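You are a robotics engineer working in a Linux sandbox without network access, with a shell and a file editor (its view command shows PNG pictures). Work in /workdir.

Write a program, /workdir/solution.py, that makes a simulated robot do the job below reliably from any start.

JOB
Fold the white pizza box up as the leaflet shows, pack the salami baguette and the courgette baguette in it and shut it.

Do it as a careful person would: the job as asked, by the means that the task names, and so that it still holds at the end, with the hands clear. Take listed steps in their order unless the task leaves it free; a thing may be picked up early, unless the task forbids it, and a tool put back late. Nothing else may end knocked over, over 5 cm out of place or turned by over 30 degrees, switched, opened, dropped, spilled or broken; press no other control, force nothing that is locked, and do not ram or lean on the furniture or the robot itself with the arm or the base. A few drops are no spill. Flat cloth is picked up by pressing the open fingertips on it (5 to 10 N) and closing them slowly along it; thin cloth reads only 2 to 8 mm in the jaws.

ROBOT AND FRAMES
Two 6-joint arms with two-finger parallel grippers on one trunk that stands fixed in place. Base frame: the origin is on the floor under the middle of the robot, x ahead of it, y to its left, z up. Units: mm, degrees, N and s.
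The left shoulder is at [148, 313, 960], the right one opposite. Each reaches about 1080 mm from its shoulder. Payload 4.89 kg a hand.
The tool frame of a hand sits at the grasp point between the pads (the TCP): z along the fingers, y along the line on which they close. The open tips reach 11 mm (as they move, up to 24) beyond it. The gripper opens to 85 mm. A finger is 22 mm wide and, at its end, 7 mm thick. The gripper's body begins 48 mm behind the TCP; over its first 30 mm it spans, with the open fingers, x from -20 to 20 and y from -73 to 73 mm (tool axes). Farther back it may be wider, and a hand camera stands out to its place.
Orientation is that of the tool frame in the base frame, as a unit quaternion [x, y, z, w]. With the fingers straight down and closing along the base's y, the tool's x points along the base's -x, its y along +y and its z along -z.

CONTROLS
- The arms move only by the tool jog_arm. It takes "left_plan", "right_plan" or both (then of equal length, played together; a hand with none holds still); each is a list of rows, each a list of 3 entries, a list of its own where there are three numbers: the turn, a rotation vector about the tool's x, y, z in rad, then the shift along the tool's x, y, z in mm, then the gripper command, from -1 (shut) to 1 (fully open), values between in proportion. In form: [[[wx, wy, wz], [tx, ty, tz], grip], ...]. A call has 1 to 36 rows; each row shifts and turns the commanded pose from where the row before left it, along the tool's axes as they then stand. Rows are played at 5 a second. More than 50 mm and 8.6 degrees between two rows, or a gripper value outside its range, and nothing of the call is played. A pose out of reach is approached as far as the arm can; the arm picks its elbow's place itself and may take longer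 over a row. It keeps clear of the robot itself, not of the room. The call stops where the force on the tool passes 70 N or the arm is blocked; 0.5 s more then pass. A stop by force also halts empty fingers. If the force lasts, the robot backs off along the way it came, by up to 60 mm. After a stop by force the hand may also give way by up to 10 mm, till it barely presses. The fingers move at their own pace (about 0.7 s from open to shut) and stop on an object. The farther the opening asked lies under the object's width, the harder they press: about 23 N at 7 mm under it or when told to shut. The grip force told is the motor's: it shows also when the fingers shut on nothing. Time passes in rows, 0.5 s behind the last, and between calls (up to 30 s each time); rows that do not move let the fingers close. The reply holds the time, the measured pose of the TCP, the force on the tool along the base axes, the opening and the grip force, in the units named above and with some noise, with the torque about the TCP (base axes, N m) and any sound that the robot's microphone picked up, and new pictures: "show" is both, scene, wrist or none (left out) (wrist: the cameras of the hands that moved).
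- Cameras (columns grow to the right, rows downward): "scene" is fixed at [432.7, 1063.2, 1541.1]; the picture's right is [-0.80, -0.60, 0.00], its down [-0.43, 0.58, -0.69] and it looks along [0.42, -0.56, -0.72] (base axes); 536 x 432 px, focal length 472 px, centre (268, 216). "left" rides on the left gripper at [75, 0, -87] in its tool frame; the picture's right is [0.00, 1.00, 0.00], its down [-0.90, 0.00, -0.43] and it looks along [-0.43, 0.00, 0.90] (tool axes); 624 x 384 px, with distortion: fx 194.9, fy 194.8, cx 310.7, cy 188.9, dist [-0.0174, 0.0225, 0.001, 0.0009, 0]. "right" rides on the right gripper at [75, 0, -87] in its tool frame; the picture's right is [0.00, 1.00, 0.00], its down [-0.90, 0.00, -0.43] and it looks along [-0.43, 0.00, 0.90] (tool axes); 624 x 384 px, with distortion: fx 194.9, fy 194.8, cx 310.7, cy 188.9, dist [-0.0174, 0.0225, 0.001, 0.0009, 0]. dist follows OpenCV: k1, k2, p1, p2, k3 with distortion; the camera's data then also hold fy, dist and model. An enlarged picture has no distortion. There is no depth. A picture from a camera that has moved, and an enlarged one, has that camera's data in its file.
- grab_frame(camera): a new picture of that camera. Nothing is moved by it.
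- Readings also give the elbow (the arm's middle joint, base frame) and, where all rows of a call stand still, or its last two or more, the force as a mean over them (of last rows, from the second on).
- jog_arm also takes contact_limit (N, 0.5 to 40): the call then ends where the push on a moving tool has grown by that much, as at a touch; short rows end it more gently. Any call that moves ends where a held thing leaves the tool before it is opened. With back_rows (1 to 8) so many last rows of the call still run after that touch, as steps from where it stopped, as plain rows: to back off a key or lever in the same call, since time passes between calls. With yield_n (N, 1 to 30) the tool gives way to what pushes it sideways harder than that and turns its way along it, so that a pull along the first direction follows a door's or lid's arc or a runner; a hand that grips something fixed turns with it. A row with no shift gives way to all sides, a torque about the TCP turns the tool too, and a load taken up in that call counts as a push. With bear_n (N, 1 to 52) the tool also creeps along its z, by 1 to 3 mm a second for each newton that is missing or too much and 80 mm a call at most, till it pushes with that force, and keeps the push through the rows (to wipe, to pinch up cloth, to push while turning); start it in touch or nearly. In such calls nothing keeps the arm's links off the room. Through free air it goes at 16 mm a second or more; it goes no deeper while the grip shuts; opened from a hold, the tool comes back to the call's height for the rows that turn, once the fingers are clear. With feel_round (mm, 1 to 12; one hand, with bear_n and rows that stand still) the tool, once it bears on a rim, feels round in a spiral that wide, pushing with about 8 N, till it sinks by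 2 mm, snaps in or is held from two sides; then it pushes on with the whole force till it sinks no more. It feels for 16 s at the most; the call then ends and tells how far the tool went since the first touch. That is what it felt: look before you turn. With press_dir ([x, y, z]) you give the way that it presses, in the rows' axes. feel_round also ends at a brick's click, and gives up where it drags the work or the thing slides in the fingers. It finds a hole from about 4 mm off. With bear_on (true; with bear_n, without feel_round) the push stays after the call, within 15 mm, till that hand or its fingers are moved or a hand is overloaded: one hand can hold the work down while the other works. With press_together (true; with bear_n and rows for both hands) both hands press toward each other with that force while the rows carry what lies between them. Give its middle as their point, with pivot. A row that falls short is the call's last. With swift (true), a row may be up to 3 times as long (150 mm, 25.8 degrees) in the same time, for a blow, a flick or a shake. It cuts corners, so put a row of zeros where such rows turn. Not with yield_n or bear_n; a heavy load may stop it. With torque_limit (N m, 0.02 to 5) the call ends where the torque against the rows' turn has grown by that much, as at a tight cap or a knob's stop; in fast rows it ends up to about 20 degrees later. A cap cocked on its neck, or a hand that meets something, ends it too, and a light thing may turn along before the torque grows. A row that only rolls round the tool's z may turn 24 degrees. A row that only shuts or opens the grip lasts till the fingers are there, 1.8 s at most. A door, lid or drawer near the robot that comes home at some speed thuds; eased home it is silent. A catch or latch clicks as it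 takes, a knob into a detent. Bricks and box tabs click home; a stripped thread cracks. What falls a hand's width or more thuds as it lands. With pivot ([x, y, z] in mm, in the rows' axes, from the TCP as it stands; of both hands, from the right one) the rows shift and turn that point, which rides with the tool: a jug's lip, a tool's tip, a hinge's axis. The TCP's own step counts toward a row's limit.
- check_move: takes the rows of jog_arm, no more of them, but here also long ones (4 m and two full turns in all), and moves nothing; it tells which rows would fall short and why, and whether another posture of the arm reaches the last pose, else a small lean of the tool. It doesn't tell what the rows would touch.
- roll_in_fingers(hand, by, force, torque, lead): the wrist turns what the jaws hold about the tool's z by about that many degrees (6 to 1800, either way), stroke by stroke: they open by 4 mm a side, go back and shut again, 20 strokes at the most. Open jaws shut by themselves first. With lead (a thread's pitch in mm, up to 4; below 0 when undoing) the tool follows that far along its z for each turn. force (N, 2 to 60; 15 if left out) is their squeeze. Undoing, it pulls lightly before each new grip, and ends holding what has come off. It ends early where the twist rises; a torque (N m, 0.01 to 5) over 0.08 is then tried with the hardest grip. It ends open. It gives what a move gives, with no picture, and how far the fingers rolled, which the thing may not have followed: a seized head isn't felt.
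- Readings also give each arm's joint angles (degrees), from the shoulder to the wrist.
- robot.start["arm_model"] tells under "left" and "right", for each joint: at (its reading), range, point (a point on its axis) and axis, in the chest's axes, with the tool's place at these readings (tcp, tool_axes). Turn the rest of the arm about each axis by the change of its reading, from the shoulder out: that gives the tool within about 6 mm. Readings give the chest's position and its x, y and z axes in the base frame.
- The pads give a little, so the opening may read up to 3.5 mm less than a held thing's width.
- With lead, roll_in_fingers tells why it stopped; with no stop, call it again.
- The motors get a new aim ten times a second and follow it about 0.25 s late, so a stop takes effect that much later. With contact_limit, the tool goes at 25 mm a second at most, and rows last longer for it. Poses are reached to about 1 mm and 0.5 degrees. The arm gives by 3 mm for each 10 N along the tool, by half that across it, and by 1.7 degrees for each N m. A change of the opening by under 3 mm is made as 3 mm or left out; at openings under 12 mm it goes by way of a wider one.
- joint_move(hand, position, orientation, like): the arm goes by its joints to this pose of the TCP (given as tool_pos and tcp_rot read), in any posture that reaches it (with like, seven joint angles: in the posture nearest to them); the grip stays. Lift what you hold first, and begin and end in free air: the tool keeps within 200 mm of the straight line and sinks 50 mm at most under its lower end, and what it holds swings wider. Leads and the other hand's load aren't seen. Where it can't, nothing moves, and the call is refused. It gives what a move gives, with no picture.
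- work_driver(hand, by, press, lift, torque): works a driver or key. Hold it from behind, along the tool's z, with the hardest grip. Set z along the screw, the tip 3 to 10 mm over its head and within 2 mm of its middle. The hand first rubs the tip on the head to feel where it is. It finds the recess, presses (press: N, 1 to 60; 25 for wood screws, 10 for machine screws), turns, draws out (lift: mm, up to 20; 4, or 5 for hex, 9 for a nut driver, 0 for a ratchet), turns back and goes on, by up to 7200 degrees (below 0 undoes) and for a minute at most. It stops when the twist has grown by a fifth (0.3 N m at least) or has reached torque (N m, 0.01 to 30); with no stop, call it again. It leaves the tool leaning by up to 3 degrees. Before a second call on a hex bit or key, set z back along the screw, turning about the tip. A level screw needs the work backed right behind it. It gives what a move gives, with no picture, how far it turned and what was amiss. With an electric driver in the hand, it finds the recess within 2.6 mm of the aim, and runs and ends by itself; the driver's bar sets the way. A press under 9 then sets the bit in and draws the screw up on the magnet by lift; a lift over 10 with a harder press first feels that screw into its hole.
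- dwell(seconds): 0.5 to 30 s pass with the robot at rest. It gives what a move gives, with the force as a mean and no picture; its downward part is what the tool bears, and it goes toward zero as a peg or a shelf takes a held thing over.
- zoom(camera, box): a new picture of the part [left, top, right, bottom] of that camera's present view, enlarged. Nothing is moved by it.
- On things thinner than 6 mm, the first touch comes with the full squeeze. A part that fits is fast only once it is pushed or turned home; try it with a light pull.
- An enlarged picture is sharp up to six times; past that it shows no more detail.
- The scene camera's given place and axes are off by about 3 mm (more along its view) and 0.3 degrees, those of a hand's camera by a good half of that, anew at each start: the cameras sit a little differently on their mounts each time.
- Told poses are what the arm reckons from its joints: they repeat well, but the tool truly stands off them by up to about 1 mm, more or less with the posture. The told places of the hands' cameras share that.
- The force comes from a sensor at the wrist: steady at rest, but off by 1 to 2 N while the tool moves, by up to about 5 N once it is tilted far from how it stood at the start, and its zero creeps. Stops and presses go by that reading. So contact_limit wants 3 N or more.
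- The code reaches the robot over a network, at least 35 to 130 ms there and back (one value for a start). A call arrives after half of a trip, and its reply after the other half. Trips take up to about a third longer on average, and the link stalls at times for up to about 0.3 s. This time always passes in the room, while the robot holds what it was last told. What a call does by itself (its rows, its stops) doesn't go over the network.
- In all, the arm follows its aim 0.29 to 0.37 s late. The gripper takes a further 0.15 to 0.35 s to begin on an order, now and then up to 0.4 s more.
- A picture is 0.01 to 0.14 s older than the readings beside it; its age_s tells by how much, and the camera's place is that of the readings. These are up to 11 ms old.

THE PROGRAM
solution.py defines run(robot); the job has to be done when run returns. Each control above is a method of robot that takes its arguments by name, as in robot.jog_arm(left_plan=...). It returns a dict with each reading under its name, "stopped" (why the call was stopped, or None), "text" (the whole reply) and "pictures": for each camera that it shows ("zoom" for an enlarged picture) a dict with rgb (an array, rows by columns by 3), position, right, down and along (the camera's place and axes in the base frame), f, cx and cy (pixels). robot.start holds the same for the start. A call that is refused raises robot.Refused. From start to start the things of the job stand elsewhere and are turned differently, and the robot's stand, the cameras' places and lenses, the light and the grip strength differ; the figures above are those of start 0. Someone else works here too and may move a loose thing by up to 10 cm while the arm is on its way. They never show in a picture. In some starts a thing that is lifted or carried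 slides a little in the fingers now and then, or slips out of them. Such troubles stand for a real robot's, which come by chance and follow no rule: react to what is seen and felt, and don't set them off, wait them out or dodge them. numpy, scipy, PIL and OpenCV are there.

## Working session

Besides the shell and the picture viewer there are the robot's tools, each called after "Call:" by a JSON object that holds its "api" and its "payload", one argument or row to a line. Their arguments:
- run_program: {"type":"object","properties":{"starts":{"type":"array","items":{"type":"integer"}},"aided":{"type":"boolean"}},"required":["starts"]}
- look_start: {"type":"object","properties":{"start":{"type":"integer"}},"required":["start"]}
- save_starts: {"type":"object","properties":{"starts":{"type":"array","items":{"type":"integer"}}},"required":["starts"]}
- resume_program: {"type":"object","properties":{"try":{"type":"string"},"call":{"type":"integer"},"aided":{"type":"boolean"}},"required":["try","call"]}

Start 0 reads:
clock: 0.0
left_tool_pos: [506.5, 612.5, 1025.7]
left_tcp_rot: [0.0, 1.0, 0.0, 0.0]
left_ft_force: [0.0, 0.0, 0.0]
left_torque: [0.0, 0.0, 0.0]
left_grip_width: 85.2
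left_gripper_force: 0.2
left_joint angles: [-39.4, -0.9, 0.0, 108.3, 107.3, 90.0, -39.4]
left_elbow: [59.0, 410.0, 1385.2]
right_tool_pos: [558.2, -48.0, 1070.8]
right_tcp_rot: [0.0, 1.0, 0.0, 0.001]
right_ft_force: [0.0, 0.0, 0.0]
right_torque: [0.0, 0.0, 0.0]
right_grip_width: 85.2
right_gripper_force: 0.0
right_joint angles: [24.3, 16.3, 0.0, 81.8, 98.1, 90.0, 24.3]
right_elbow: [165.0, -365.1, 1367.9]
chest position: [0.0, -0.0, 960.1]
chest axes: [[1.0, -0.0004, 0.0], [0.0004, 1.0, 0.0], [0.0, 0.0, 1.0]]
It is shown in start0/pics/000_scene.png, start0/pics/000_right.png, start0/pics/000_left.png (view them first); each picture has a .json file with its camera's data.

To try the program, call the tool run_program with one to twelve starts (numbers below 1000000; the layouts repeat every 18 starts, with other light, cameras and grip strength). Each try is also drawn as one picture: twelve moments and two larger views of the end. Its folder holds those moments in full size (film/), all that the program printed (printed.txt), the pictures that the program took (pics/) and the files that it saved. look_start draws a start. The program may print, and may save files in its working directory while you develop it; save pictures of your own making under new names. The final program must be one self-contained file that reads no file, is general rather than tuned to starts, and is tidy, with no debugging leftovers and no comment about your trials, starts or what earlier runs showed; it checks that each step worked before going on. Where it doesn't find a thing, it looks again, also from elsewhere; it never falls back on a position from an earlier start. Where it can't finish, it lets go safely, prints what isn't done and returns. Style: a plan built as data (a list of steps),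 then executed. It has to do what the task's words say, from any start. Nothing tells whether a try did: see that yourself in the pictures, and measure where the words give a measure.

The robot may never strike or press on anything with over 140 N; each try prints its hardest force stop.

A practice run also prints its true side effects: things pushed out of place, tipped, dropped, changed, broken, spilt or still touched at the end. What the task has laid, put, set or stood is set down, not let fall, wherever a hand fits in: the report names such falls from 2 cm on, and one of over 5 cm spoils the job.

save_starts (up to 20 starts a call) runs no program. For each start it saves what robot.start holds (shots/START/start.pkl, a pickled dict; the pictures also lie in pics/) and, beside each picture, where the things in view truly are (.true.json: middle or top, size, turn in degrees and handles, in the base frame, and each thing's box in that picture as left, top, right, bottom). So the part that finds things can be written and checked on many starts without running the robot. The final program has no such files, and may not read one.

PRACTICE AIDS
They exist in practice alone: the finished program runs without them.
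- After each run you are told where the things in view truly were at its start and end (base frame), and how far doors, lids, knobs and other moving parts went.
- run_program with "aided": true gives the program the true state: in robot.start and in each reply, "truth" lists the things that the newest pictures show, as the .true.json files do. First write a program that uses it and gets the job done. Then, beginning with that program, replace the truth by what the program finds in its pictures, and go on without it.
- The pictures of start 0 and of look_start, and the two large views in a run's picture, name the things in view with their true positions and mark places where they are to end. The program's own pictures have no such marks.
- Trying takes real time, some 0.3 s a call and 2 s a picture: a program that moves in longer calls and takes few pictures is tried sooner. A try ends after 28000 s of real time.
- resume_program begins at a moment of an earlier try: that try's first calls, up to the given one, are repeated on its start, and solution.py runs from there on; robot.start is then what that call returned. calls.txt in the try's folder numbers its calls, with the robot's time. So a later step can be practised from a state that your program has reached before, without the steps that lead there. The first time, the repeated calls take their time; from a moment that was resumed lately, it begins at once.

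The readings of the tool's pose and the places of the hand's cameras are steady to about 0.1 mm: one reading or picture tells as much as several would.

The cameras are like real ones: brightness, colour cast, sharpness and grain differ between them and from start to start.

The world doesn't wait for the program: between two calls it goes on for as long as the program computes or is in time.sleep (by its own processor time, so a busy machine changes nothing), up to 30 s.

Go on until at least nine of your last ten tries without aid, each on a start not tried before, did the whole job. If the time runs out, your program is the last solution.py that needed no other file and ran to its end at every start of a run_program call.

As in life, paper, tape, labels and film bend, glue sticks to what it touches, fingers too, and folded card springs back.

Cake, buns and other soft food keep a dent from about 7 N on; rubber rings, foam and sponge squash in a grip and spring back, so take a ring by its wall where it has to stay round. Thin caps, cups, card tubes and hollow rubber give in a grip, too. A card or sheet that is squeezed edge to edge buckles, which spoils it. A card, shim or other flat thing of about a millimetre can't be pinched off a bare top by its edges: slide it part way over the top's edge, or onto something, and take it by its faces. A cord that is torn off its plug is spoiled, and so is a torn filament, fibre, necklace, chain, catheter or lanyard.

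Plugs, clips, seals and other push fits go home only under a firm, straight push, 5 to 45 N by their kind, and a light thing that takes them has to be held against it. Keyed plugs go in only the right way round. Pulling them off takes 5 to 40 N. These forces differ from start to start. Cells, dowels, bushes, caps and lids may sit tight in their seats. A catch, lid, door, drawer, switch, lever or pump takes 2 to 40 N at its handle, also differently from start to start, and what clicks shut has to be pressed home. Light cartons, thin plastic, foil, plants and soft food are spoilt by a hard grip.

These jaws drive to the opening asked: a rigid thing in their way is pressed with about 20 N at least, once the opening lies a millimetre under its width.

```bash
cd /workdir; ls -laR . | head -50; cat start0/pics/*.json; nproc; free -g; python3 -V
```

```text
.:
total 16
drwxr-xr-x  4 agent agent 4096 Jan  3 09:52 .
drwxr-xr-x 22 root  root  4096 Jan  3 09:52 ..
drwxr-xr-x  2 agent agent 4096 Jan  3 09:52 pics
drwxr-xr-x  3 agent agent 4096 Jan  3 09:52 start0

./pics:
total 8
drwxr-xr-x 2 agent agent 4096 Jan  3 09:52 .
drwxr-xr-x 4 agent agent 4096 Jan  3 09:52 ..

./start0:
total 12
drwxr-xr-x 3 agent agent 4096 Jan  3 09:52 .
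drwxr-xr-x 4 agent agent 4096 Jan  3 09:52 ..
drwxr-xr-x 2 agent agent 4096 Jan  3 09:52 pics

./start0/pics:
total 944
drwxr-xr-x 2 agent agent   4096 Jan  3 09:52 .
drwxr-xr-x 3 agent agent   4096 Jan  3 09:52 ..
-rw-r--r-- 1 agent agent    271 Jan  1  1970 000_left.json
-rw-r--r-- 1 agent agent 285521 Jan  1  1970 000_left.png
-rw-r--r-- 1 agent agent    271 Jan  1  1970 000_right.json
-rw-r--r-- 1 agent agent 294824 Jan  1  1970 000_right.png
-rw-r--r-- 1 agent agent    196 Jan  1  1970 000_scene.json
-rw-r--r-- 1 agent agent 361920 Jan  1  1970 000_scene.png
{"position": [431.0, 611.6, 1113.1], "right": [0.0003, 1.0, -0.0007], "down": [0.9025, 0.0001, 0.4307], "along": [0.4307, -0.0007, -0.9025], "f": 194.9, "cx": 310.7, "cy": 188.9, "fy": 194.8, "dist": [-0.0174, 0.0225, 0.001, 0.0009, 0], "model": "radial", "age_s": 0.051}{"position": [483.6, -48.0, 1158.6], "right": [-0.0004, 1.0, -0.0002], "down": [0.9018, 0.0004, 0.4321], "along": [0.4321, 0.0001, -0.9018], "f": 194.9, "cx": 310.7, "cy": 188.9, "fy": 194.8, "dist": [-0.0174, 0.0225, 0.001, 0.0009, 0], "model": "radial", "age_s": 0.043}{"position": [432.7, 1063.2, 1541.1], "right": [-0.8008, -0.5989, 0.0], "down": [-0.431, 0.5764, -0.6943], "along": [0.4158, -0.556, -0.7197], "f": 471.9, "cx": 268.0, "cy": 216.0, "age_s": 0.053}2
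               total        used        free      shared  buff/cache   available
Mem:               3           0           3           0           0           3
Swap:              0           0           0
Python 3.13.15
```

View /workdir/start0/pics/000_scene.png

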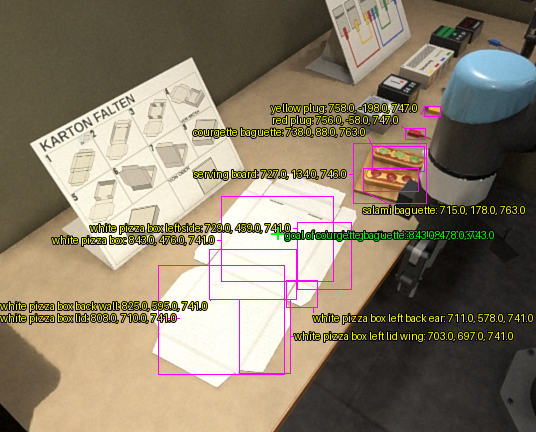

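View /workdir/start0/pics/000_right.png

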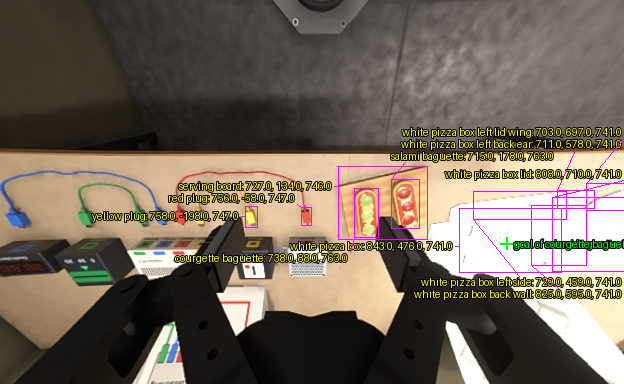

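View /workdir/start0/pics/000_left.png

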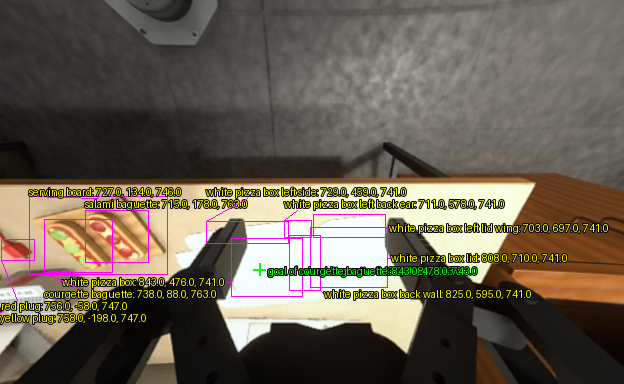

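Call:
{"api": "save_starts", "payload": {
  "starts": [0,1,2,3,4,5,6,7,8,9,10,11,12,13,14,15,16,17]
}}

```text
shots/0: start.pkl, pics/000_scene.true.json, pics/000_right.true.json, pics/000_left.true.json
shots/1: start.pkl, pics/000_scene.true.json, pics/000_right.true.json, pics/000_left.true.json
shots/2: start.pkl, pics/000_scene.true.json, pics/000_right.true.json, pics/000_left.true.json
shots/3: start.pkl, pics/000_scene.true.json, pics/000_right.true.json, pics/000_left.true.json
shots/4: start.pkl, pics/000_scene.true.json, pics/000_right.true.json, pics/000_left.true.json
shots/5: start.pkl, pics/000_scene.true.json, pics/000_right.true.json, pics/000_left.true.json
shots/6: start.pkl, pics/000_scene.true.json, pics/000_right.true.json, pics/000_left.true.json
shots/7: start.pkl, pics/000_scene.true.json, pics/000_right.true.json, pics/000_left.true.json
shots/8: start.pkl, pics/000_scene.true.json, pics/000_right.true.json, pics/000_left.true.json
shots/9: start.pkl, pics/000_scene.true.json, pics/000_right.true.json, pics/000_left.true.json
shots/10: start.pkl, pics/000_scene.true.json, pics/000_right.true.json, pics/000_left.true.json
shots/11: start.pkl, pics/000_scene.true.json, pics/000_right.true.json, pics/000_left.true.json
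shots/12: start.pkl, pics/000_scene.true.json, pics/000_right.true.json, pics/000_left.true.json
shots/13: start.pkl, pics/000_scene.true.json, pics/000_right.true.json, pics/000_left.true.json
shots/14: start.pkl, pics/000_scene.true.json, pics/000_right.true.json, pics/000_left.true.json
shots/15: start.pkl, pics/000_scene.true.json, pics/000_right.true.json, pics/000_left.true.json
shots/16: start.pkl, pics/000_scene.true.json, pics/000_right.true.json, pics/000_left.true.json
shots/17: start.pkl, pics/000_scene.true.json, pics/000_right.true.json, pics/000_left.true.json
```

```bash
cd /workdir; ls -R shots/0; cat shots/0/pics/000_scene.true.json; python3 -c "
import pickle
s=pickle.load(open('shots/0/start.pkl','rb'))
for k,v in s.items():
    if k=='pictures':
        for c,p in v.items(): print(c,{a:(b if a!='rgb' else b.shape) for a,b in p.items()})
    else: print(k,repr(v))
"
```

```text
shots/0:
pics
start.pkl

shots/0/pics:
000_left.json
000_left.png
000_left.true.json
000_right.json
000_right.png
000_right.true.json
000_scene.json
000_scene.png
000_scene.true.json
{"time_s": 0.0, "things": [{"name": "white pizza box", "centre": [843.0, 476.0, 741.0], "size": [183.0, 193.0, 3.0], "yaw": 8.0, "tilt": 0, "foot_top_z": [740.0, 743.0], "box": [221, 196, 333, 281]}, {"name": "salami baguette", "centre": [715.0, 178.0, 763.0], "size": [132.0, 50.0, 22.0], "yaw": -161.0, "tilt": 0, "foot_top_z": [752.0, 774.0], "box": [363, 168, 418, 191]}, {"name": "white pizza box inside", "top": [843.0, 478.0, 743.0], "size": [156.0, 156.0], "yaw": 8.0}, {"name": "courgette baguette", "centre": [738.0, 88.0, 763.0], "size": [132.0, 50.0, 22.0], "yaw": -169.0, "tilt": 0, "foot_top_z": [752.0, 774.0], "box": [372, 146, 424, 171]}, {"name": "white pizza box left back ear", "centre":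 [711.0, 578.0, 741.0], "handles": [[718.0, 600.0, 741.0]], "moves": "turns", "axis": [0.99, 0.15, 0.0], "pivot": [715.0, 551.0, 741.0], "now": 0.0, "shut_open": [90.0, 0.0], "box": [286, 280, 317, 307]}, {"name": "white pizza box left lid wing", "centre": [703.0, 697.0, 741.0], "handles": [[689.0, 706.0, 741.0]], "moves": "turns", "axis": [-0.15, 0.99, 0.0], "pivot": [722.0, 697.0, 741.0], "now": 0.0, "shut_open": [90.0, 0.0], "box": [239, 299, 290, 373]}, {"name": "red plug", "centre": [756.0, -58.0, 747.0], "size": [19.0, 14.0, 56.0], "yaw": -81.0, "tilt": 90, "foot_top_z": [740.0, 754.0], "box": [405, 128, 425, 139]}, {"name": "white pizza box left side", "centre": [729.0, 459.0, 741.0], "moves": "turns", "axis": [-0.15, 0.99, 0.0], "pivot": [753.0, 463.0, 741.0], "now": 0.0, "shut_open": [90.0, 0.0], "box": [297, 222, 351, 289]}, {"name": "serving board", "centre": [727.0, 134.0, 746.0], "size": [160.0, 200.0, 12.0], "yaw": -166.0, "tilt": 0, "foot_top_z": [740.0, 752.0], "box": [353, 143, 426, 203]}, {"name": "yellow plug", "centre": [758.0, -198.0, 747.0], "size": [19.0, 14.0, 59.0], "yaw": -81.0, "tilt": 90, "foot_top_z": [740.0, 754.0], "box": [424, 106, 440, 116]}, {"name": "white pizza box lid", "centre": [808.0, 710.0, 741.0], "moves": "turns", "axis": [0.99, 0.15, 0.0], "pivot": [822.0, 619.0, 741.0], "now": 0.0, "shut_open": [90.0, 0.0], "box": [158, 265, 284, 374]}, {"name": "white pizza box back wall", "centre": [825.0, 595.0, 741.0], "moves": "turns", "axis": [0.99, 0.15, 0.0], "pivot": [829.0, 572.0, 741.0], "now": -0.0, "shut_open": [90.0, 0.0], "box": [209, 249, 296, 299]}]}stopped None
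text 'clock: 0.0\nleft_tool_pos: [506.5, 612.5, 1025.7]\nleft_tcp_rot: [0.0, 1.0, 0.0, 0.0]\nleft_ft_force: [0.0, 0.0, 0.0]\nleft_torque: [0.0, 0.0, 0.0]\nleft_grip_width: 85.2\nleft_gripper_force: 0.2\nleft_joint angles: [-39.4, -0.9, 0.0, 108.3, 107.3, 90.0, -39.4]\nleft_elbow: [59.0, 410.0, 1385.2]\nright_tool_pos: [558.2, -48.0, 1070.8]\nright_tcp_rot: [0.0, 1.0, 0.0, 0.001]\nright_ft_force: [0.0, 0.0, 0.0]\nright_torque: [0.0, 0.0, 0.0]\nright_grip_width: 85.2\nright_gripper_force: 0.0\nright_joint angles: [24.3, 16.3, 0.0, 81.8, 98.1, 90.0, 24.3]\nright_elbow: [165.0, -365.1, 1367.9]\nchest position: [0.0, -0.0, 960.1]\nchest axes: [[1.0, -0.0004, 0.0], [0.0004, 1.0, 0.0], [0.0, 0.0, 1.0]]'
clock 0.0
left_tool_pos [506.5, 612.5, 1025.7]
left_tcp_rot [0.0, 1.0, 0.0, 0.0]
left_ft_force [0.0, 0.0, 0.0]
left_torque [0.0, 0.0, 0.0]
left_grip_width 85.2
left_gripper_force 0.2
left_joint angles [-39.4, -0.9, 0.0, 108.3, 107.3, 90.0, -39.4]
left_elbow [59.0, 410.0, 1385.2]
right_tool_pos [558.2, -48.0, 1070.8]
right_tcp_rot [0.0, 1.0, 0.0, 0.001]
right_ft_force [0.0, 0.0, 0.0]
right_torque [0.0, 0.0, 0.0]
right_grip_width 85.2
right_gripper_force 0.0
right_joint angles [24.3, 16.3, 0.0, 81.8, 98.1, 90.0, 24.3]
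right_elbow [165.0, -365.1, 1367.9]
chest position [0.0, -0.0, 960.1]
chest axes [[1.0, -0.0004, 0.0], [0.0004, 1.0, 0.0], [0.0, 0.0, 1.0]]
scene {'position': array([ 432.7, 1063.2, 1541.1]), 'right': array([-0.8008, -0.5989,  0.    ]), 'down': array([-0.431 ,  0.5764, -0.6943]), 'along': array([ 0.4158, -0.556 , -0.7197]), 'f': 471.9, 'cx': 268.0, 'cy': 216.0, 'age_s': 0.053, 'rgb': (432, 536, 3)}
right {'position': array([ 483.6,  -48. , 1158.6]), 'right': array([-4.e-04,  1.e+00, -2.e-04]), 'down': array([9.018e-01, 4.000e-04, 4.321e-01]), 'along': array([ 4.321e-01,  1.000e-04, -9.018e-01]), 'f': 194.9, 'cx': 310.7, 'cy': 188.9, 'fy': 194.8, 'dist': array([-0.0174,  0.0225,  0.001 ,  0.0009,  0.    ]), 'model': 'radial', 'age_s': 0.043, 'rgb': (384, 624, 3)}
left {'position': array([ 431. ,  611.6, 1113.1]), 'right': array([ 3.e-04,  1.e+00, -7.e-04]), 'down': array([9.025e-01, 1.000e-04, 4.307e-01]), 'along': array([ 4.307e-01, -7.000e-04, -9.025e-01]), 'f': 194.9, 'cx': 310.7, 'cy': 188.9, 'fy': 194.8, 'dist': array([-0.0174,  0.0225,  0.001 ,  0.0009,  0.    ]), 'model': 'radial', 'age_s': 0.051, 'rgb': (384, 624, 3)}
arm_model {'left': {'at': [-39.37, -0.9, 0.0, 108.27, 107.33, 90.01, -39.4], 'range': [[-170.0, 170.0], [-95.0, 112.0], [0.0, 0.0], [2.0, 164.0], [-66.0, 273.0], [-170.0, 170.0], [-175.0, 175.0]], 'point': [[60.0, 420.0, 0.0], [147.5, 313.3, 0.0], [147.5, 313.3, 0.0], [59.3, 410.3, 424.9], [348.5, 647.7, 307.9], [429.1, 549.5, 307.9], [506.3, 612.9, 207.9]], 'axis': [[0.0, 0.0, -1.0], [-0.6343, 0.7731, 0.0], [0.0, 0.0, 0.0], [-0.6343, 0.7731, 0.0], [0.6343, -0.7731, 0.0], [0.7731, 0.6343, -0.0007], [0.0006, 0.0003, 1.0]], 'slides': [False, False, False, False, False, False, False], 'tcp': [506.2, 612.8, 65.8], 'tool_axes': [[-1.0, 0.0004, 0.0006], [0.0004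, 1.0, -0.0003], [-0.0006, -0.0003, -1.0]]}, 'right': {'at': [24.32, 16.25, 0.0, 81.83, 98.14, 90.0, 24.31], 'range': [[-170.0, 170.0], [-95.0, 112.0], [0.0, 0.0], [2.0, 164.0], [-66.0, 273.0], [-170.0, 170.0], [-175.0, 175.0]], 'point': [[60.0, -420.0, 0.0], [3.2, -294.2, 0.0], [3.2, -294.2, 0.0], [165.5, -364.6, 408.0], [519.2, -204.8, 352.9], [466.9, -89.1, 352.9], [558.1, -47.8, 253.0]], 'axis': [[0.0, 0.0, 1.0], [-0.4119, 0.9112, 0.0], [0.0, 0.0, 0.0], [-0.4119, 0.9112, 0.0], [0.4119, -0.9112, 0.0], [-0.9112, -0.4119, -0.001], [0.0009, 0.0003, -1.0]], 'slides': [False, False, False, False, False, False, False], 'tcp': [558.2, -47.8, 110.9], 'tool_axes': [[-1.0, -0.0001, -0.0009], [-0.0001, 1.0, 0.0003], [0.0009, 0.0003, -1.0]]}}
```

```bash
cd /workdir; python3 -c "
import pickle,numpy as np
from PIL import Image
ims=[]
for i in range(18):
    s=pickle.load(open(f'shots/{i}/start.pkl','rb'))
    ims.append(s['pictures']['scene']['rgb'])
    print(i,s['pictures']['scene']['position'],s['pictures']['scene']['rgb'].shape, s['left_tool_pos'],s['right_tool_pos'],s['chest position'])
for k in range(2):
    W=Image.new('RGB',(536*3,432*3))
    for j in range(9):
        W.paste(Image.fromarray(ims[k*9+j]),(536*(j%3),432*(j//3)))
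    W.save(f'/tmp/m{k}.png')
"
```

```text
0 [ 432.7 1063.2 1541.1] (432, 536, 3) [506.5, 612.5, 1025.7] [558.2, -48.0, 1070.8] [0.0, -0.0, 960.1]
1 [  23.8 1220.5 1853.4] (432, 536, 3) [424.2, 464.6, 1047.1] [442.5, -456.4, 1078.7] [-0.0, 0.0, 959.8]
2 [ 373.4 1229.7 1884.1] (432, 536, 3) [495.0, 427.3, 1025.4] [560.8, 11.0, 1020.7] [-0.1, 0.1, 960.0]
3 [ 399.  1139.9 1412.8] (432, 536, 3) [561.0, 512.8, 1074.8] [559.8, 23.0, 981.5] [0.0, 0.3, 959.8]
4 [ 524.2 1145.6 1521.1] (432, 536, 3) [475.8, 618.7, 1031.1] [559.8, 17.2, 1047.2] [0.0, -0.0, 960.0]
5 [ 620.5  993.  1702.3] (432, 536, 3) [461.6, 439.7, 983.8] [560.7, -2.7, 1016.8] [-0.0, -0.1, 959.8]
6 [ 391.3 1527.4 1606.9] (432, 536, 3) [460.9, 531.3, 1004.4] [560.1, 23.4, 1014.5] [0.2, 0.0, 960.0]
7 [ 497.8  -45.1 1650.9] (432, 536, 3) [453.4, 637.9, 1042.0] [559.6, 32.1, 987.8] [-0.0, -0.1, 960.1]
8 [ 508.8 1159.1 1433.7] (432, 536, 3) [460.4, 475.0, 1038.8] [613.7, -27.8, 998.0] [0.1, -0.2, 960.0]
9 [ 749.9 -160.6 1615.2] (432, 536, 3) [484.1, 566.3, 1010.0] [558.9, 40.6, 1042.1] [-0.1, -0.0, 960.0]
10 [ 355.7  998.9 1545.3] (432, 536, 3) [417.1, 484.7, 1049.3] [600.7, 21.2, 976.9] [-0.1, 0.3, 960.0]
11 [ 169.2 1100.3 1988.2] (432, 536, 3) [429.8, 456.2, 1039.3] [560.1, 24.2, 992.6] [0.1, -0.2, 960.0]
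12 [ 362.4 1498.9 1700.2] (432, 536, 3) [435.9, 415.9, 1046.7] [433.9, -477.7, 1011.7] [-0.1, -0.0, 960.0]
13 [ 432.9 1182.5 1387.4] (432, 536, 3) [459.2, 543.0, 1063.2] [634.0, -39.7, 998.8] [0.0, 0.0, 960.1]
14 [ 490.6  935.6 1662.5] (432, 536, 3) [529.6, 439.1, 981.1] [560.2, 1.4, 1058.8] [-0.0, -0.0, 960.1]
15 [ 317.  -588.2 1719.9] (432, 536, 3) [517.3, 544.4, 1017.6] [437.7, -466.9, 1077.7] [-0.2, 0.2, 959.9]
16 [ 410.1   10.5 1674.3] (432, 536, 3) [528.9, 586.6, 984.0] [559.7, 25.5, 1007.4] [0.1, 0.2, 960.3]
17 [ 530.1  -21.5 1723.3] (432, 536, 3) [560.0, 512.9, 1027.1] [560.5, 12.5, 1003.5] [-0.1, 0.0, 960.2]
```

View /tmp/m0.png

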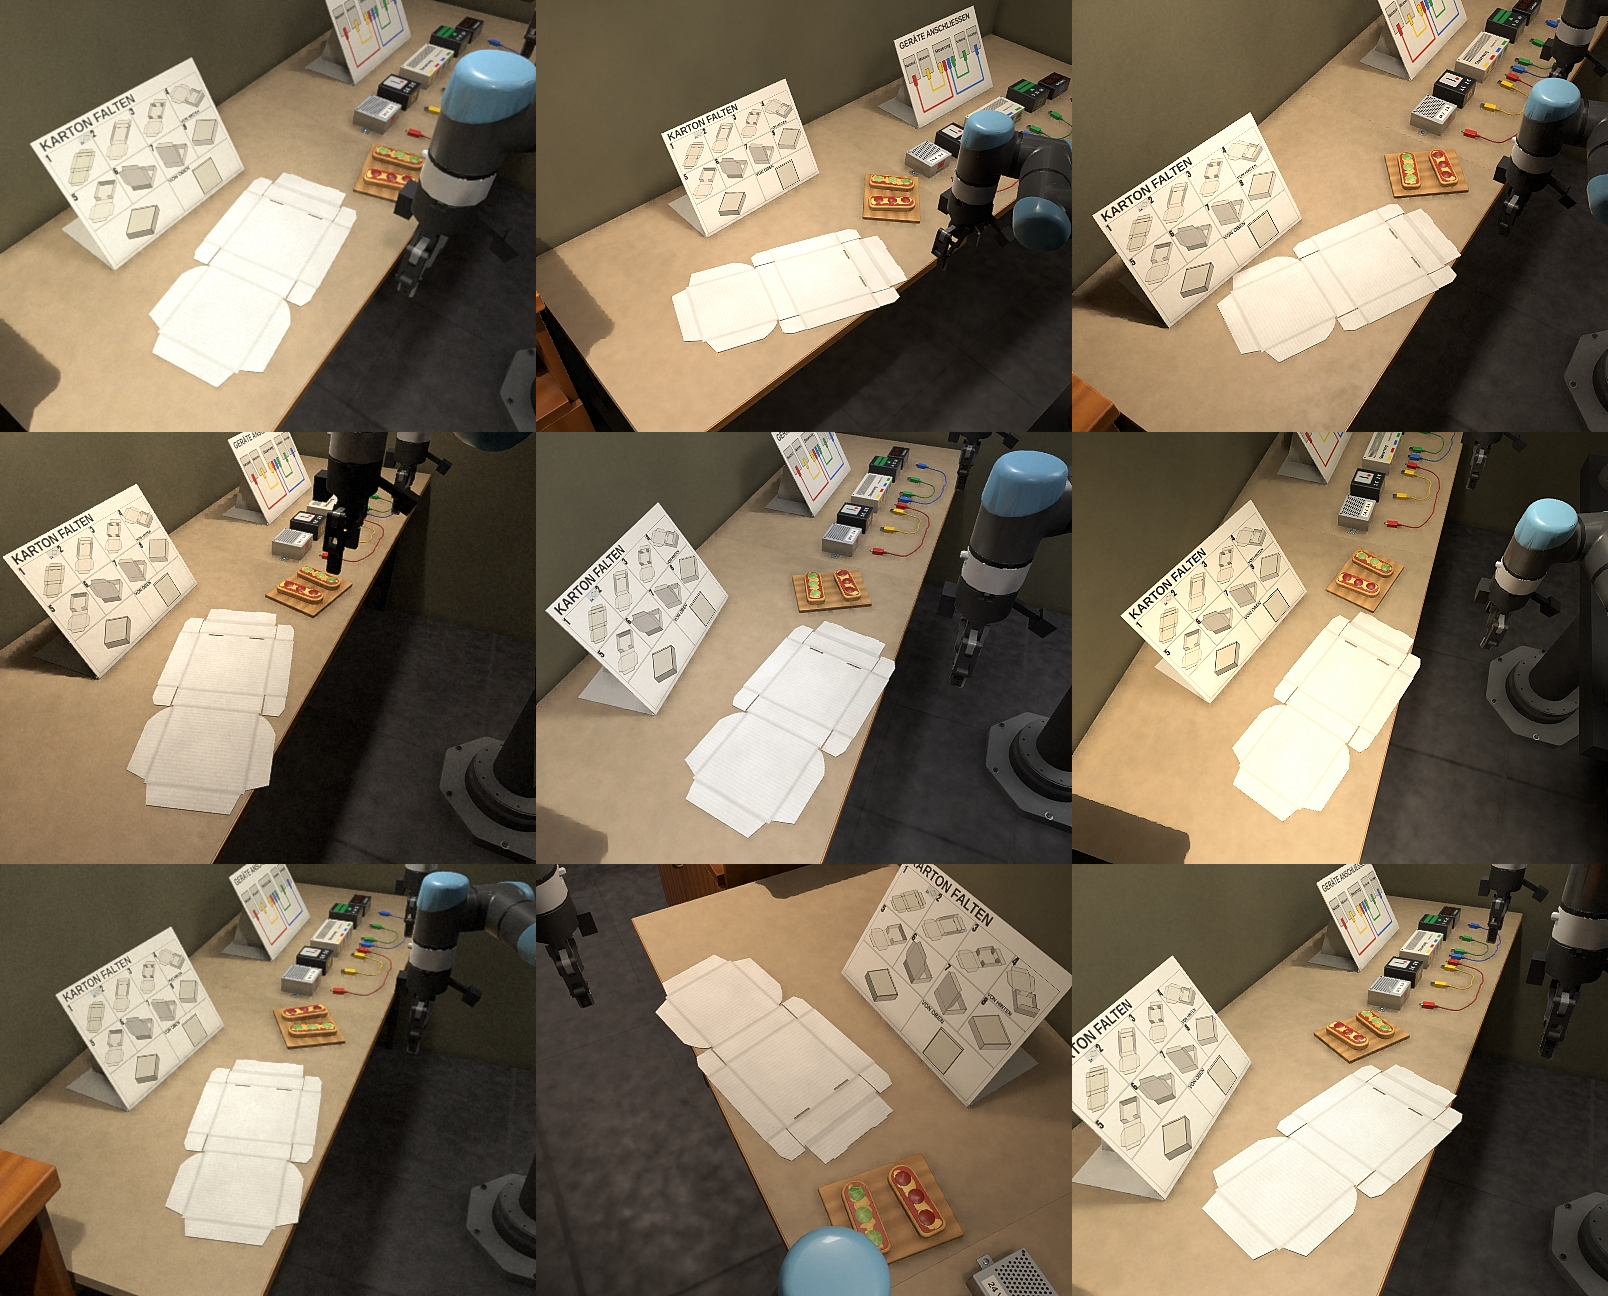

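View /tmp/m1.png

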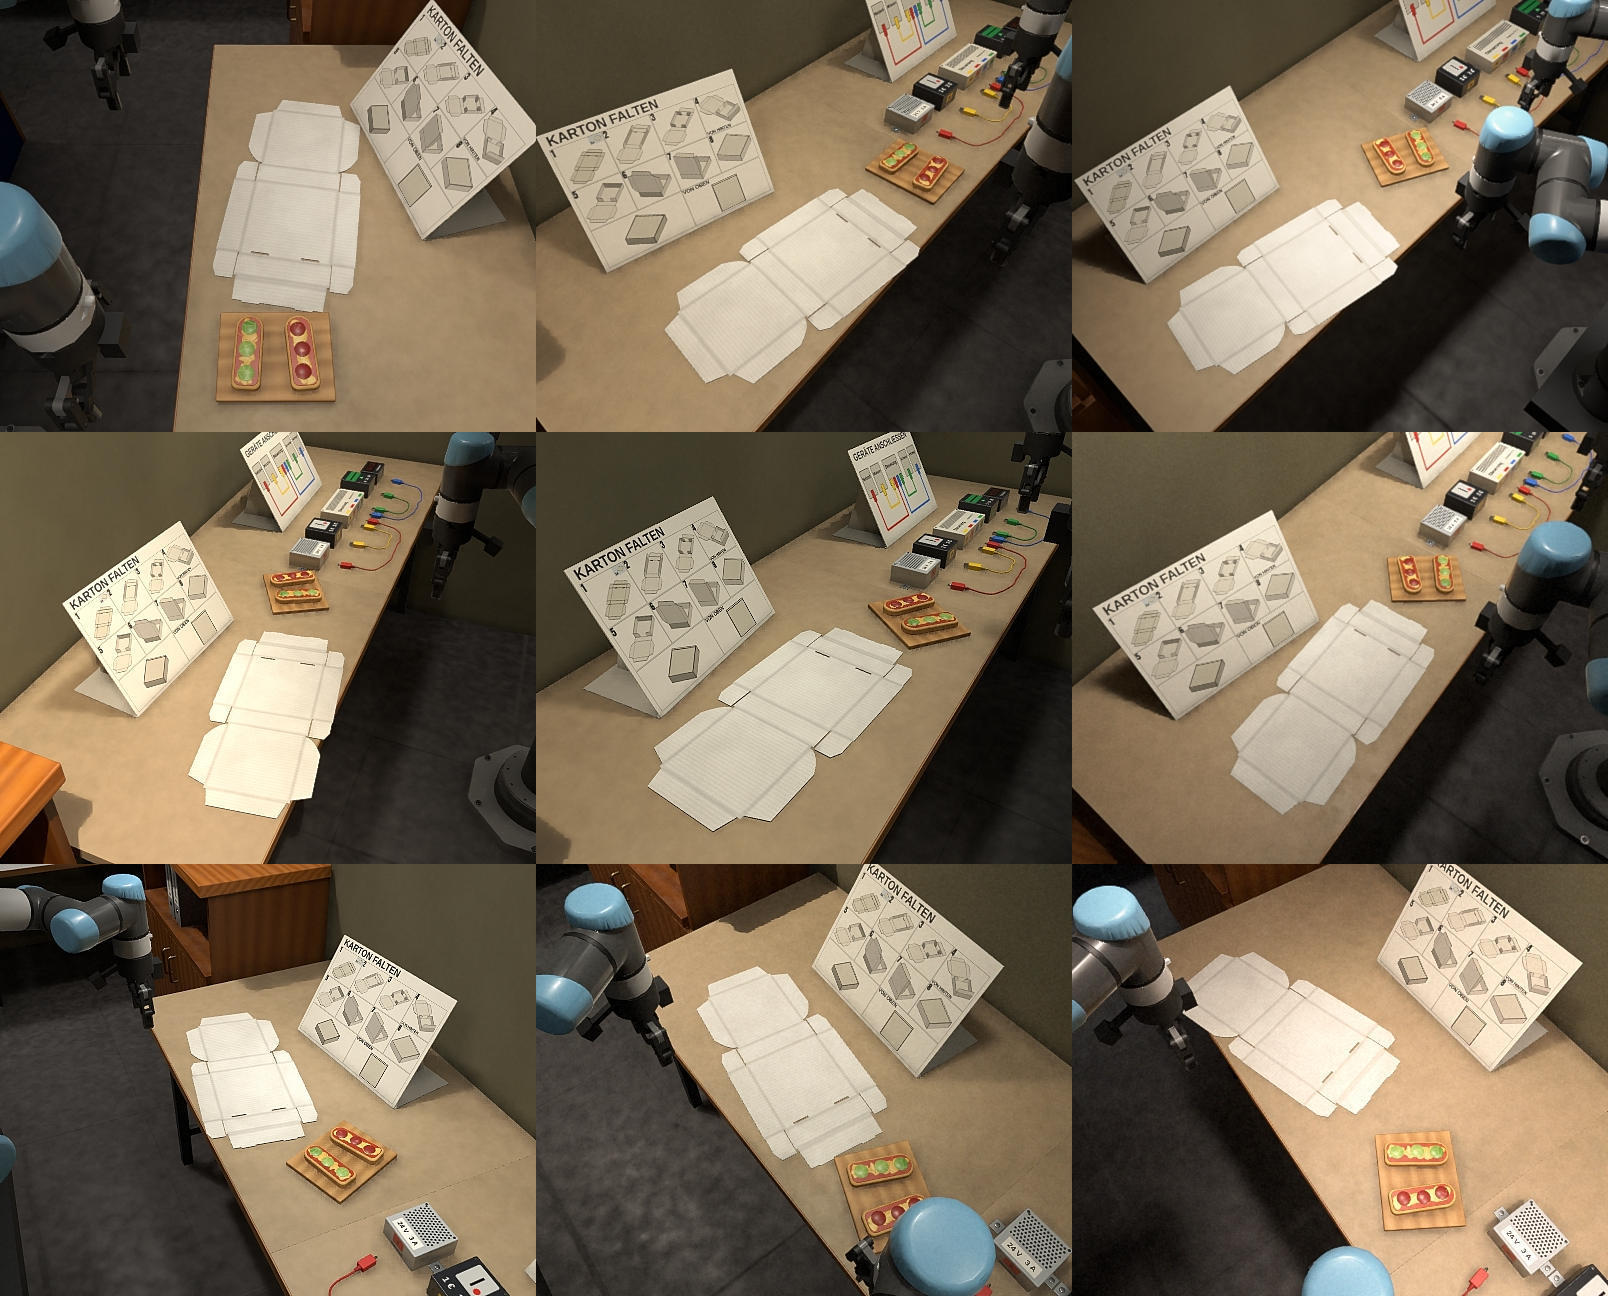

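```bash
cd /workdir; python3 -c "
import json
for i in range(18):
    d={}
    for c in ('scene','left','right'):
        for t in json.load(open(f'shots/{i}/pics/000_{c}.true.json'))['things']:
            d[t['name']]=t
    print('---',i)
    for n,t in sorted(d.items()):
        if 'pivot' in t:
            if i<2: print('  ',n,{k:v for k,v in t.items() if k not in('name','box')})
        else: print('  ',n,t.get('centre',t.get('top')),t.get('size'),t.get('yaw'))
"
```

```text
--- 0
   courgette baguette [738.0, 88.0, 763.0] [132.0, 50.0, 22.0] -169.0
   red plug [756.0, -58.0, 747.0] [19.0, 14.0, 56.0] -81.0
   salami baguette [715.0, 178.0, 763.0] [132.0, 50.0, 22.0] -161.0
   serving board [727.0, 134.0, 746.0] [160.0, 200.0, 12.0] -166.0
   white pizza box [843.0, 476.0, 741.0] [183.0, 193.0, 3.0] 8.0
   white pizza box back wall {'centre': [825.0, 595.0, 741.0], 'moves': 'turns', 'axis': [0.99, 0.15, 0.0], 'pivot': [829.0, 572.0, 741.0], 'now': -0.0, 'shut_open': [90.0, 0.0]}
   white pizza box inside [843.0, 478.0, 743.0] [156.0, 156.0] 8.0
   white pizza box left back ear {'centre': [711.0, 578.0, 741.0], 'handles': [[718.0, 600.0, 741.0]], 'moves': 'turns', 'axis': [0.99, 0.15, 0.0], 'pivot': [715.0, 551.0, 741.0], 'now': 0.0, 'shut_open': [90.0, 0.0]}
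   white pizza box left lid wing {'centre': [703.0, 697.0, 741.0], 'handles': [[689.0, 706.0, 741.0]], 'moves': 'turns', 'axis': [-0.15, 0.99, 0.0], 'pivot': [722.0, 697.0, 741.0], 'now': 0.0, 'shut_open': [90.0, 0.0]}
   white pizza box left side {'centre': [729.0, 459.0, 741.0], 'moves': 'turns', 'axis': [-0.15, 0.99, 0.0], 'pivot': [753.0, 463.0, 741.0], 'now': 0.0, 'shut_open': [90.0, 0.0]}
   white pizza box lid {'centre': [808.0, 710.0, 741.0], 'moves': 'turns', 'axis': [0.99, 0.15, 0.0], 'pivot': [822.0, 619.0, 741.0], 'now': 0.0, 'shut_open': [90.0, 0.0]}
   yellow plug [758.0, -198.0, 747.0] [19.0, 14.0, 59.0] -81.0
--- 1
   courgette baguette [871.0, 114.0, 763.0] [132.0, 50.0, 22.0] -141.0
   salami baguette [810.0, 183.0, 763.0] [132.0, 50.0, 22.0] -133.0
   white pizza box [748.0, 511.0, 741.0] [183.0, 193.0, 3.0] -21.0
   white pizza box front wall {'centre': [706.0, 398.0, 741.0], 'moves': 'turns', 'axis': [-0.94, 0.35, 0.0], 'pivot': [714.0, 420.0, 741.0], 'now': -0.0, 'shut_open': [90.0, 0.0]}
   white pizza box inner wall {'centre': [686.0, 347.0, 741.0], 'handles': [[681.0, 332.0, 741.0]], 'moves': 'turns', 'axis': [-0.94, 0.35, 0.0], 'pivot': [695.0, 369.0, 741.0], 'now': 0.0, 'shut_open': [90.0, 0.0]}
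   white pizza box inside [749.0, 512.0, 743.0] [156.0, 156.0] -21.0
   white pizza box left back ear {'centre': [683.0, 664.0, 741.0], 'handles': [[699.0, 680.0, 741.0]], 'moves': 'turns', 'axis': [0.94, -0.35, 0.0], 'pivot': [672.0, 639.0, 741.0], 'now': 0.0, 'shut_open': [90.0, 0.0]}
   white pizza box left front ear {'centre': [597.0, 437.0, 741.0], 'handles': [[598.0, 412.0, 741.0]], 'moves': 'turns', 'axis': [-0.94, 0.35, 0.0], 'pivot': [607.0, 464.0, 741.0], 'now': -0.0, 'shut_open': [90.0, 0.0]}
   white pizza box left side {'centre': [640.0, 551.0, 741.0], 'moves': 'turns', 'axis': [0.35, 0.94, 0.0], 'pivot': [663.0, 543.0, 741.0], 'now': 0.0, 'shut_open': [90.0, 0.0]}
   white pizza box wall top {'centre': [696.0, 372.0, 741.0], 'moves': 'turns', 'axis': [-0.94, 0.35, 0.0], 'pivot': [697.0, 375.0, 741.0], 'now': -0.0, 'shut_open': [90.0, 0.0]}
--- 2
   courgette baguette [829.0, 182.0, 763.0] [132.0, 50.0, 22.0] -54.0
   red plug [756.0, -58.0, 747.0] [19.0, 14.0, 56.0] -81.0
   salami baguette [758.0, 124.0, 763.0] [132.0, 50.0, 22.0] -46.0
   serving board [793.0, 152.0, 746.0] [160.0, 200.0, 12.0] -51.0
   white pizza box [761.0, 485.0, 741.0] [183.0, 193.0, 3.0] -28.0
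   white pizza box inside [762.0, 486.0, 743.0] [156.0, 156.0] -28.0
   yellow plug [758.0, -198.0, 747.0] [19.0, 14.0, 59.0] -81.0
--- 3
   courgette baguette [728.0, 99.0, 763.0] [132.0, 50.0, 22.0] 164.0
   red plug [756.0, -58.0, 747.0] [19.0, 14.0, 56.0] -81.0
   salami baguette [748.0, 189.0, 763.0] [132.0, 50.0, 22.0] 172.0
   serving board [738.0, 145.0, 746.0] [160.0, 200.0, 12.0] 167.0
   white pizza box [795.0, 499.0, 741.0] [183.0, 193.0, 3.0] 18.0
   white pizza box inside [795.0, 501.0, 743.0] [156.0, 156.0] 18.0
   yellow plug [758.0, -198.0, 747.0] [19.0, 14.0, 59.0] -81.0
--- 4
   courgette baguette [871.0, 205.0, 763.0] [132.0, 50.0, 22.0] -63.0
   red plug [756.0, -58.0, 747.0] [19.0, 14.0, 56.0] -81.0
   salami baguette [791.0, 159.0, 763.0] [132.0, 50.0, 22.0] -55.0
   serving board [830.0, 181.0, 746.0] [160.0, 200.0, 12.0] -60.0
   white pizza box [746.0, 513.0, 741.0] [183.0, 193.0, 3.0] -9.0
   white pizza box inside [747.0, 515.0, 743.0] [156.0, 156.0] -9.0
   yellow plug [758.0, -198.0, 747.0] [19.0, 14.0, 59.0] -81.0
--- 5
   courgette baguette [770.0, 143.0, 763.0] [132.0, 50.0, 22.0] 163.0
   red plug [756.0, -58.0, 747.0] [19.0, 14.0, 56.0] -81.0
   salami baguette [792.0, 232.0, 763.0] [132.0, 50.0, 22.0] 171.0
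   serving board [781.0, 188.0, 746.0] [160.0, 200.0, 12.0] 166.0
   white pizza box [738.0, 522.0, 741.0] [183.0, 193.0, 3.0] -17.0
   white pizza box inside [738.0, 523.0, 743.0] [156.0, 156.0] -17.0
   yellow plug [758.0, -198.0, 747.0] [19.0, 14.0, 59.0] -81.0
--- 6
   courgette baguette [760.0, 207.0, 763.0] [132.0, 50.0, 22.0] 29.0
   red plug [756.0, -58.0, 747.0] [19.0, 14.0, 56.0] -81.0
   salami baguette [808.0, 129.0, 763.0] [132.0, 50.0, 22.0] 37.0
   serving board [784.0, 167.0, 746.0] [160.0, 200.0, 12.0] 32.0
   white pizza box [780.0, 561.0, 741.0] [183.0, 193.0, 3.0] 12.0
   white pizza box inside [780.0, 562.0, 743.0] [156.0, 156.0] 12.0
   yellow plug [758.0, -198.0, 747.0] [19.0, 14.0, 59.0] -81.0
--- 7
   courgette baguette [732.0, 203.0, 763.0] [132.0, 50.0, 22.0] 81.0
   red plug [756.0, -8.0, 747.0] [19.0, 14.0, 56.0] -81.0
   salami baguette [823.0, 193.0, 763.0] [132.0, 50.0, 22.0] 89.0
   serving board [778.0, 198.0, 746.0] [160.0, 200.0, 12.0] 84.0
   white pizza box [758.0, 537.0, 741.0] [183.0, 193.0, 3.0] 14.0
   white pizza box inside [757.0, 539.0, 743.0] [156.0, 156.0] 14.0
   yellow plug [758.0, -148.0, 747.0] [19.0, 14.0, 59.0] -81.0
--- 8
   courgette baguette [853.0, 123.0, 763.0] [132.0, 50.0, 22.0] 146.0
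   red plug [756.0, -58.0, 747.0] [19.0, 14.0, 56.0] -81.0
   salami baguette [900.0, 203.0, 763.0] [132.0, 50.0, 22.0] 154.0
   serving board [877.0, 164.0, 746.0] [160.0, 200.0, 12.0] 149.0
   white pizza box [741.0, 462.0, 741.0] [183.0, 193.0, 3.0] -20.0
   white pizza box inside [741.0, 464.0, 743.0] [156.0, 156.0] -20.0
   yellow plug [758.0, -198.0, 747.0] [19.0, 14.0, 59.0] -81.0
--- 9
   courgette baguette [717.0, 172.0, 763.0] [132.0, 50.0, 22.0] 87.0
   red plug [756.0, -58.0, 747.0] [19.0, 14.0, 56.0] -81.0
   salami baguette [809.0, 173.0, 763.0] [132.0, 50.0, 22.0] 95.0
   serving board [764.0, 172.0, 746.0] [160.0, 200.0, 12.0] 90.0
   white pizza box [799.0, 465.0, 741.0] [183.0, 193.0, 3.0] -9.0
   white pizza box inside [799.0, 466.0, 743.0] [156.0, 156.0] -9.0
   yellow plug [758.0, -198.0, 747.0] [19.0, 14.0, 59.0] -81.0
--- 10
   courgette baguette [790.0, 124.0, 763.0] [132.0, 50.0, 22.0] -92.0
   red plug [756.0, -58.0, 747.0] [19.0, 14.0, 56.0] -81.0
   salami baguette [698.0, 122.0, 763.0] [132.0, 50.0, 22.0] -84.0
   serving board [743.0, 123.0, 746.0] [160.0, 200.0, 12.0] -89.0
   white pizza box [744.0, 472.0, 741.0] [183.0, 193.0, 3.0] -7.0
   white pizza box inside [744.0, 474.0, 743.0] [156.0, 156.0] -7.0
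   yellow plug [758.0, -198.0, 747.0] [19.0, 14.0, 59.0] -81.0
--- 11
   courgette baguette [776.0, 153.0, 763.0] [132.0, 50.0, 22.0] 150.0
   red plug [756.0, -8.0, 747.0] [19.0, 14.0, 56.0] -81.0
   salami baguette [817.0, 235.0, 763.0] [132.0, 50.0, 22.0] 158.0
   serving board [797.0, 195.0, 746.0] [160.0, 200.0, 12.0] 153.0
   white pizza box [732.0, 605.0, 741.0] [183.0, 193.0, 3.0] -10.0
   white pizza box inside [732.0, 607.0, 743.0] [156.0, 156.0] -10.0
   yellow plug [758.0, -148.0, 747.0] [19.0, 14.0, 59.0] -81.0
--- 12
   courgette baguette [828.0, 177.0, 763.0] [132.0, 50.0, 22.0] 28.0
   salami baguette [876.0, 98.0, 763.0] [132.0, 50.0, 22.0] 36.0
   white pizza box [743.0, 522.0, 741.0] [183.0, 193.0, 3.0] 10.0
   white pizza box inside [743.0, 524.0, 743.0] [156.0, 156.0] 10.0
--- 13
   courgette baguette [746.0, 179.0, 763.0] [132.0, 50.0, 22.0] 50.0
   red plug [756.0, -58.0, 747.0] [19.0, 14.0, 56.0] -81.0
   salami baguette [819.0, 124.0, 763.0] [132.0, 50.0, 22.0] 58.0
   serving board [783.0, 151.0, 746.0] [160.0, 200.0, 12.0] 53.0
   white pizza box [853.0, 483.0, 741.0] [183.0, 193.0, 3.0] -3.0
   white pizza box inside [853.0, 485.0, 743.0] [156.0, 156.0] -3.0
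   yellow plug [758.0, -198.0, 747.0] [19.0, 14.0, 59.0] -81.0
--- 14
   courgette baguette [777.0, 108.0, 763.0] [132.0, 50.0, 22.0] 126.0
   red plug [756.0, -58.0, 747.0] [19.0, 14.0, 56.0] -81.0
   salami baguette [848.0, 166.0, 763.0] [132.0, 50.0, 22.0] 134.0
   serving board [813.0, 138.0, 746.0] [160.0, 200.0, 12.0] 129.0
   white pizza box [796.0, 481.0, 741.0] [183.0, 193.0, 3.0] 2.0
   white pizza box inside [796.0, 483.0, 743.0] [156.0, 156.0] 2.0
   yellow plug [758.0, -198.0, 747.0] [19.0, 14.0, 59.0] -81.0
--- 15
   courgette baguette [804.0, 182.0, 763.0] [132.0, 50.0, 22.0] 107.0
   salami baguette [891.0, 214.0, 763.0] [132.0, 50.0, 22.0] 115.0
   white pizza box [757.0, 511.0, 741.0] [183.0, 193.0, 3.0] -10.0
   white pizza box inside [757.0, 513.0, 743.0] [156.0, 156.0] -10.0
--- 16
   courgette baguette [771.0, 220.0, 763.0] [132.0, 50.0, 22.0] -26.0
   red plug [756.0, -58.0, 747.0] [19.0, 14.0, 56.0] -81.0
   salami baguette [734.0, 135.0, 763.0] [132.0, 50.0, 22.0] -18.0
   serving board [752.0, 177.0, 746.0] [160.0, 200.0, 12.0] -23.0
   white pizza box [784.0, 493.0, 741.0] [183.0, 193.0, 3.0] -9.0
   white pizza box inside [785.0, 495.0, 743.0] [156.0, 156.0] -9.0
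   yellow plug [758.0, -198.0, 747.0] [19.0, 14.0, 59.0] -81.0
--- 17
   courgette baguette [859.0, 194.0, 763.0] [132.0, 50.0, 22.0] -34.0
   red plug [806.0, -58.0, 747.0] [19.0, 14.0, 56.0] -81.0
   salami baguette [811.0, 115.0, 763.0] [132.0, 50.0, 22.0] -26.0
   serving board [834.0, 153.0, 746.0] [160.0, 200.0, 12.0] -31.0
   white pizza box [835.0, 558.0, 741.0] [183.0, 193.0, 3.0] 18.0
   white pizza box inside [834.0, 559.0, 743.0] [156.0, 156.0] 18.0
   yellow plug [808.0, -198.0, 747.0] [19.0, 14.0, 59.0] -81.0
```

```bash
cd /workdir; cat > solution.py <<'EOF'
import numpy as np, json
from PIL import Image
def run(robot):
    print(json.dumps(robot.start.get('truth'),indent=0,default=str)[:200])
    for t in robot.start.get('truth',[]): print(t)
    for i,b in enumerate([[20,60,240,290],[20,120,130,220],[100,60,230,160],[60,170,170,280],[130,110,240,230],[170,180,370,340],[130,260,330,432]]):
        r=robot.zoom(camera='scene',box=b)
        print(r['pictures']['zoom']['rgb'].shape, r['text'])
        Image.fromarray(r['pictures']['zoom']['rgb']).save(f'z{i}.png')
        for t in r.get('truth',[]): print(t)
    print([m for m in dir(robot)])
EOF
```

```text
(no output)
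```

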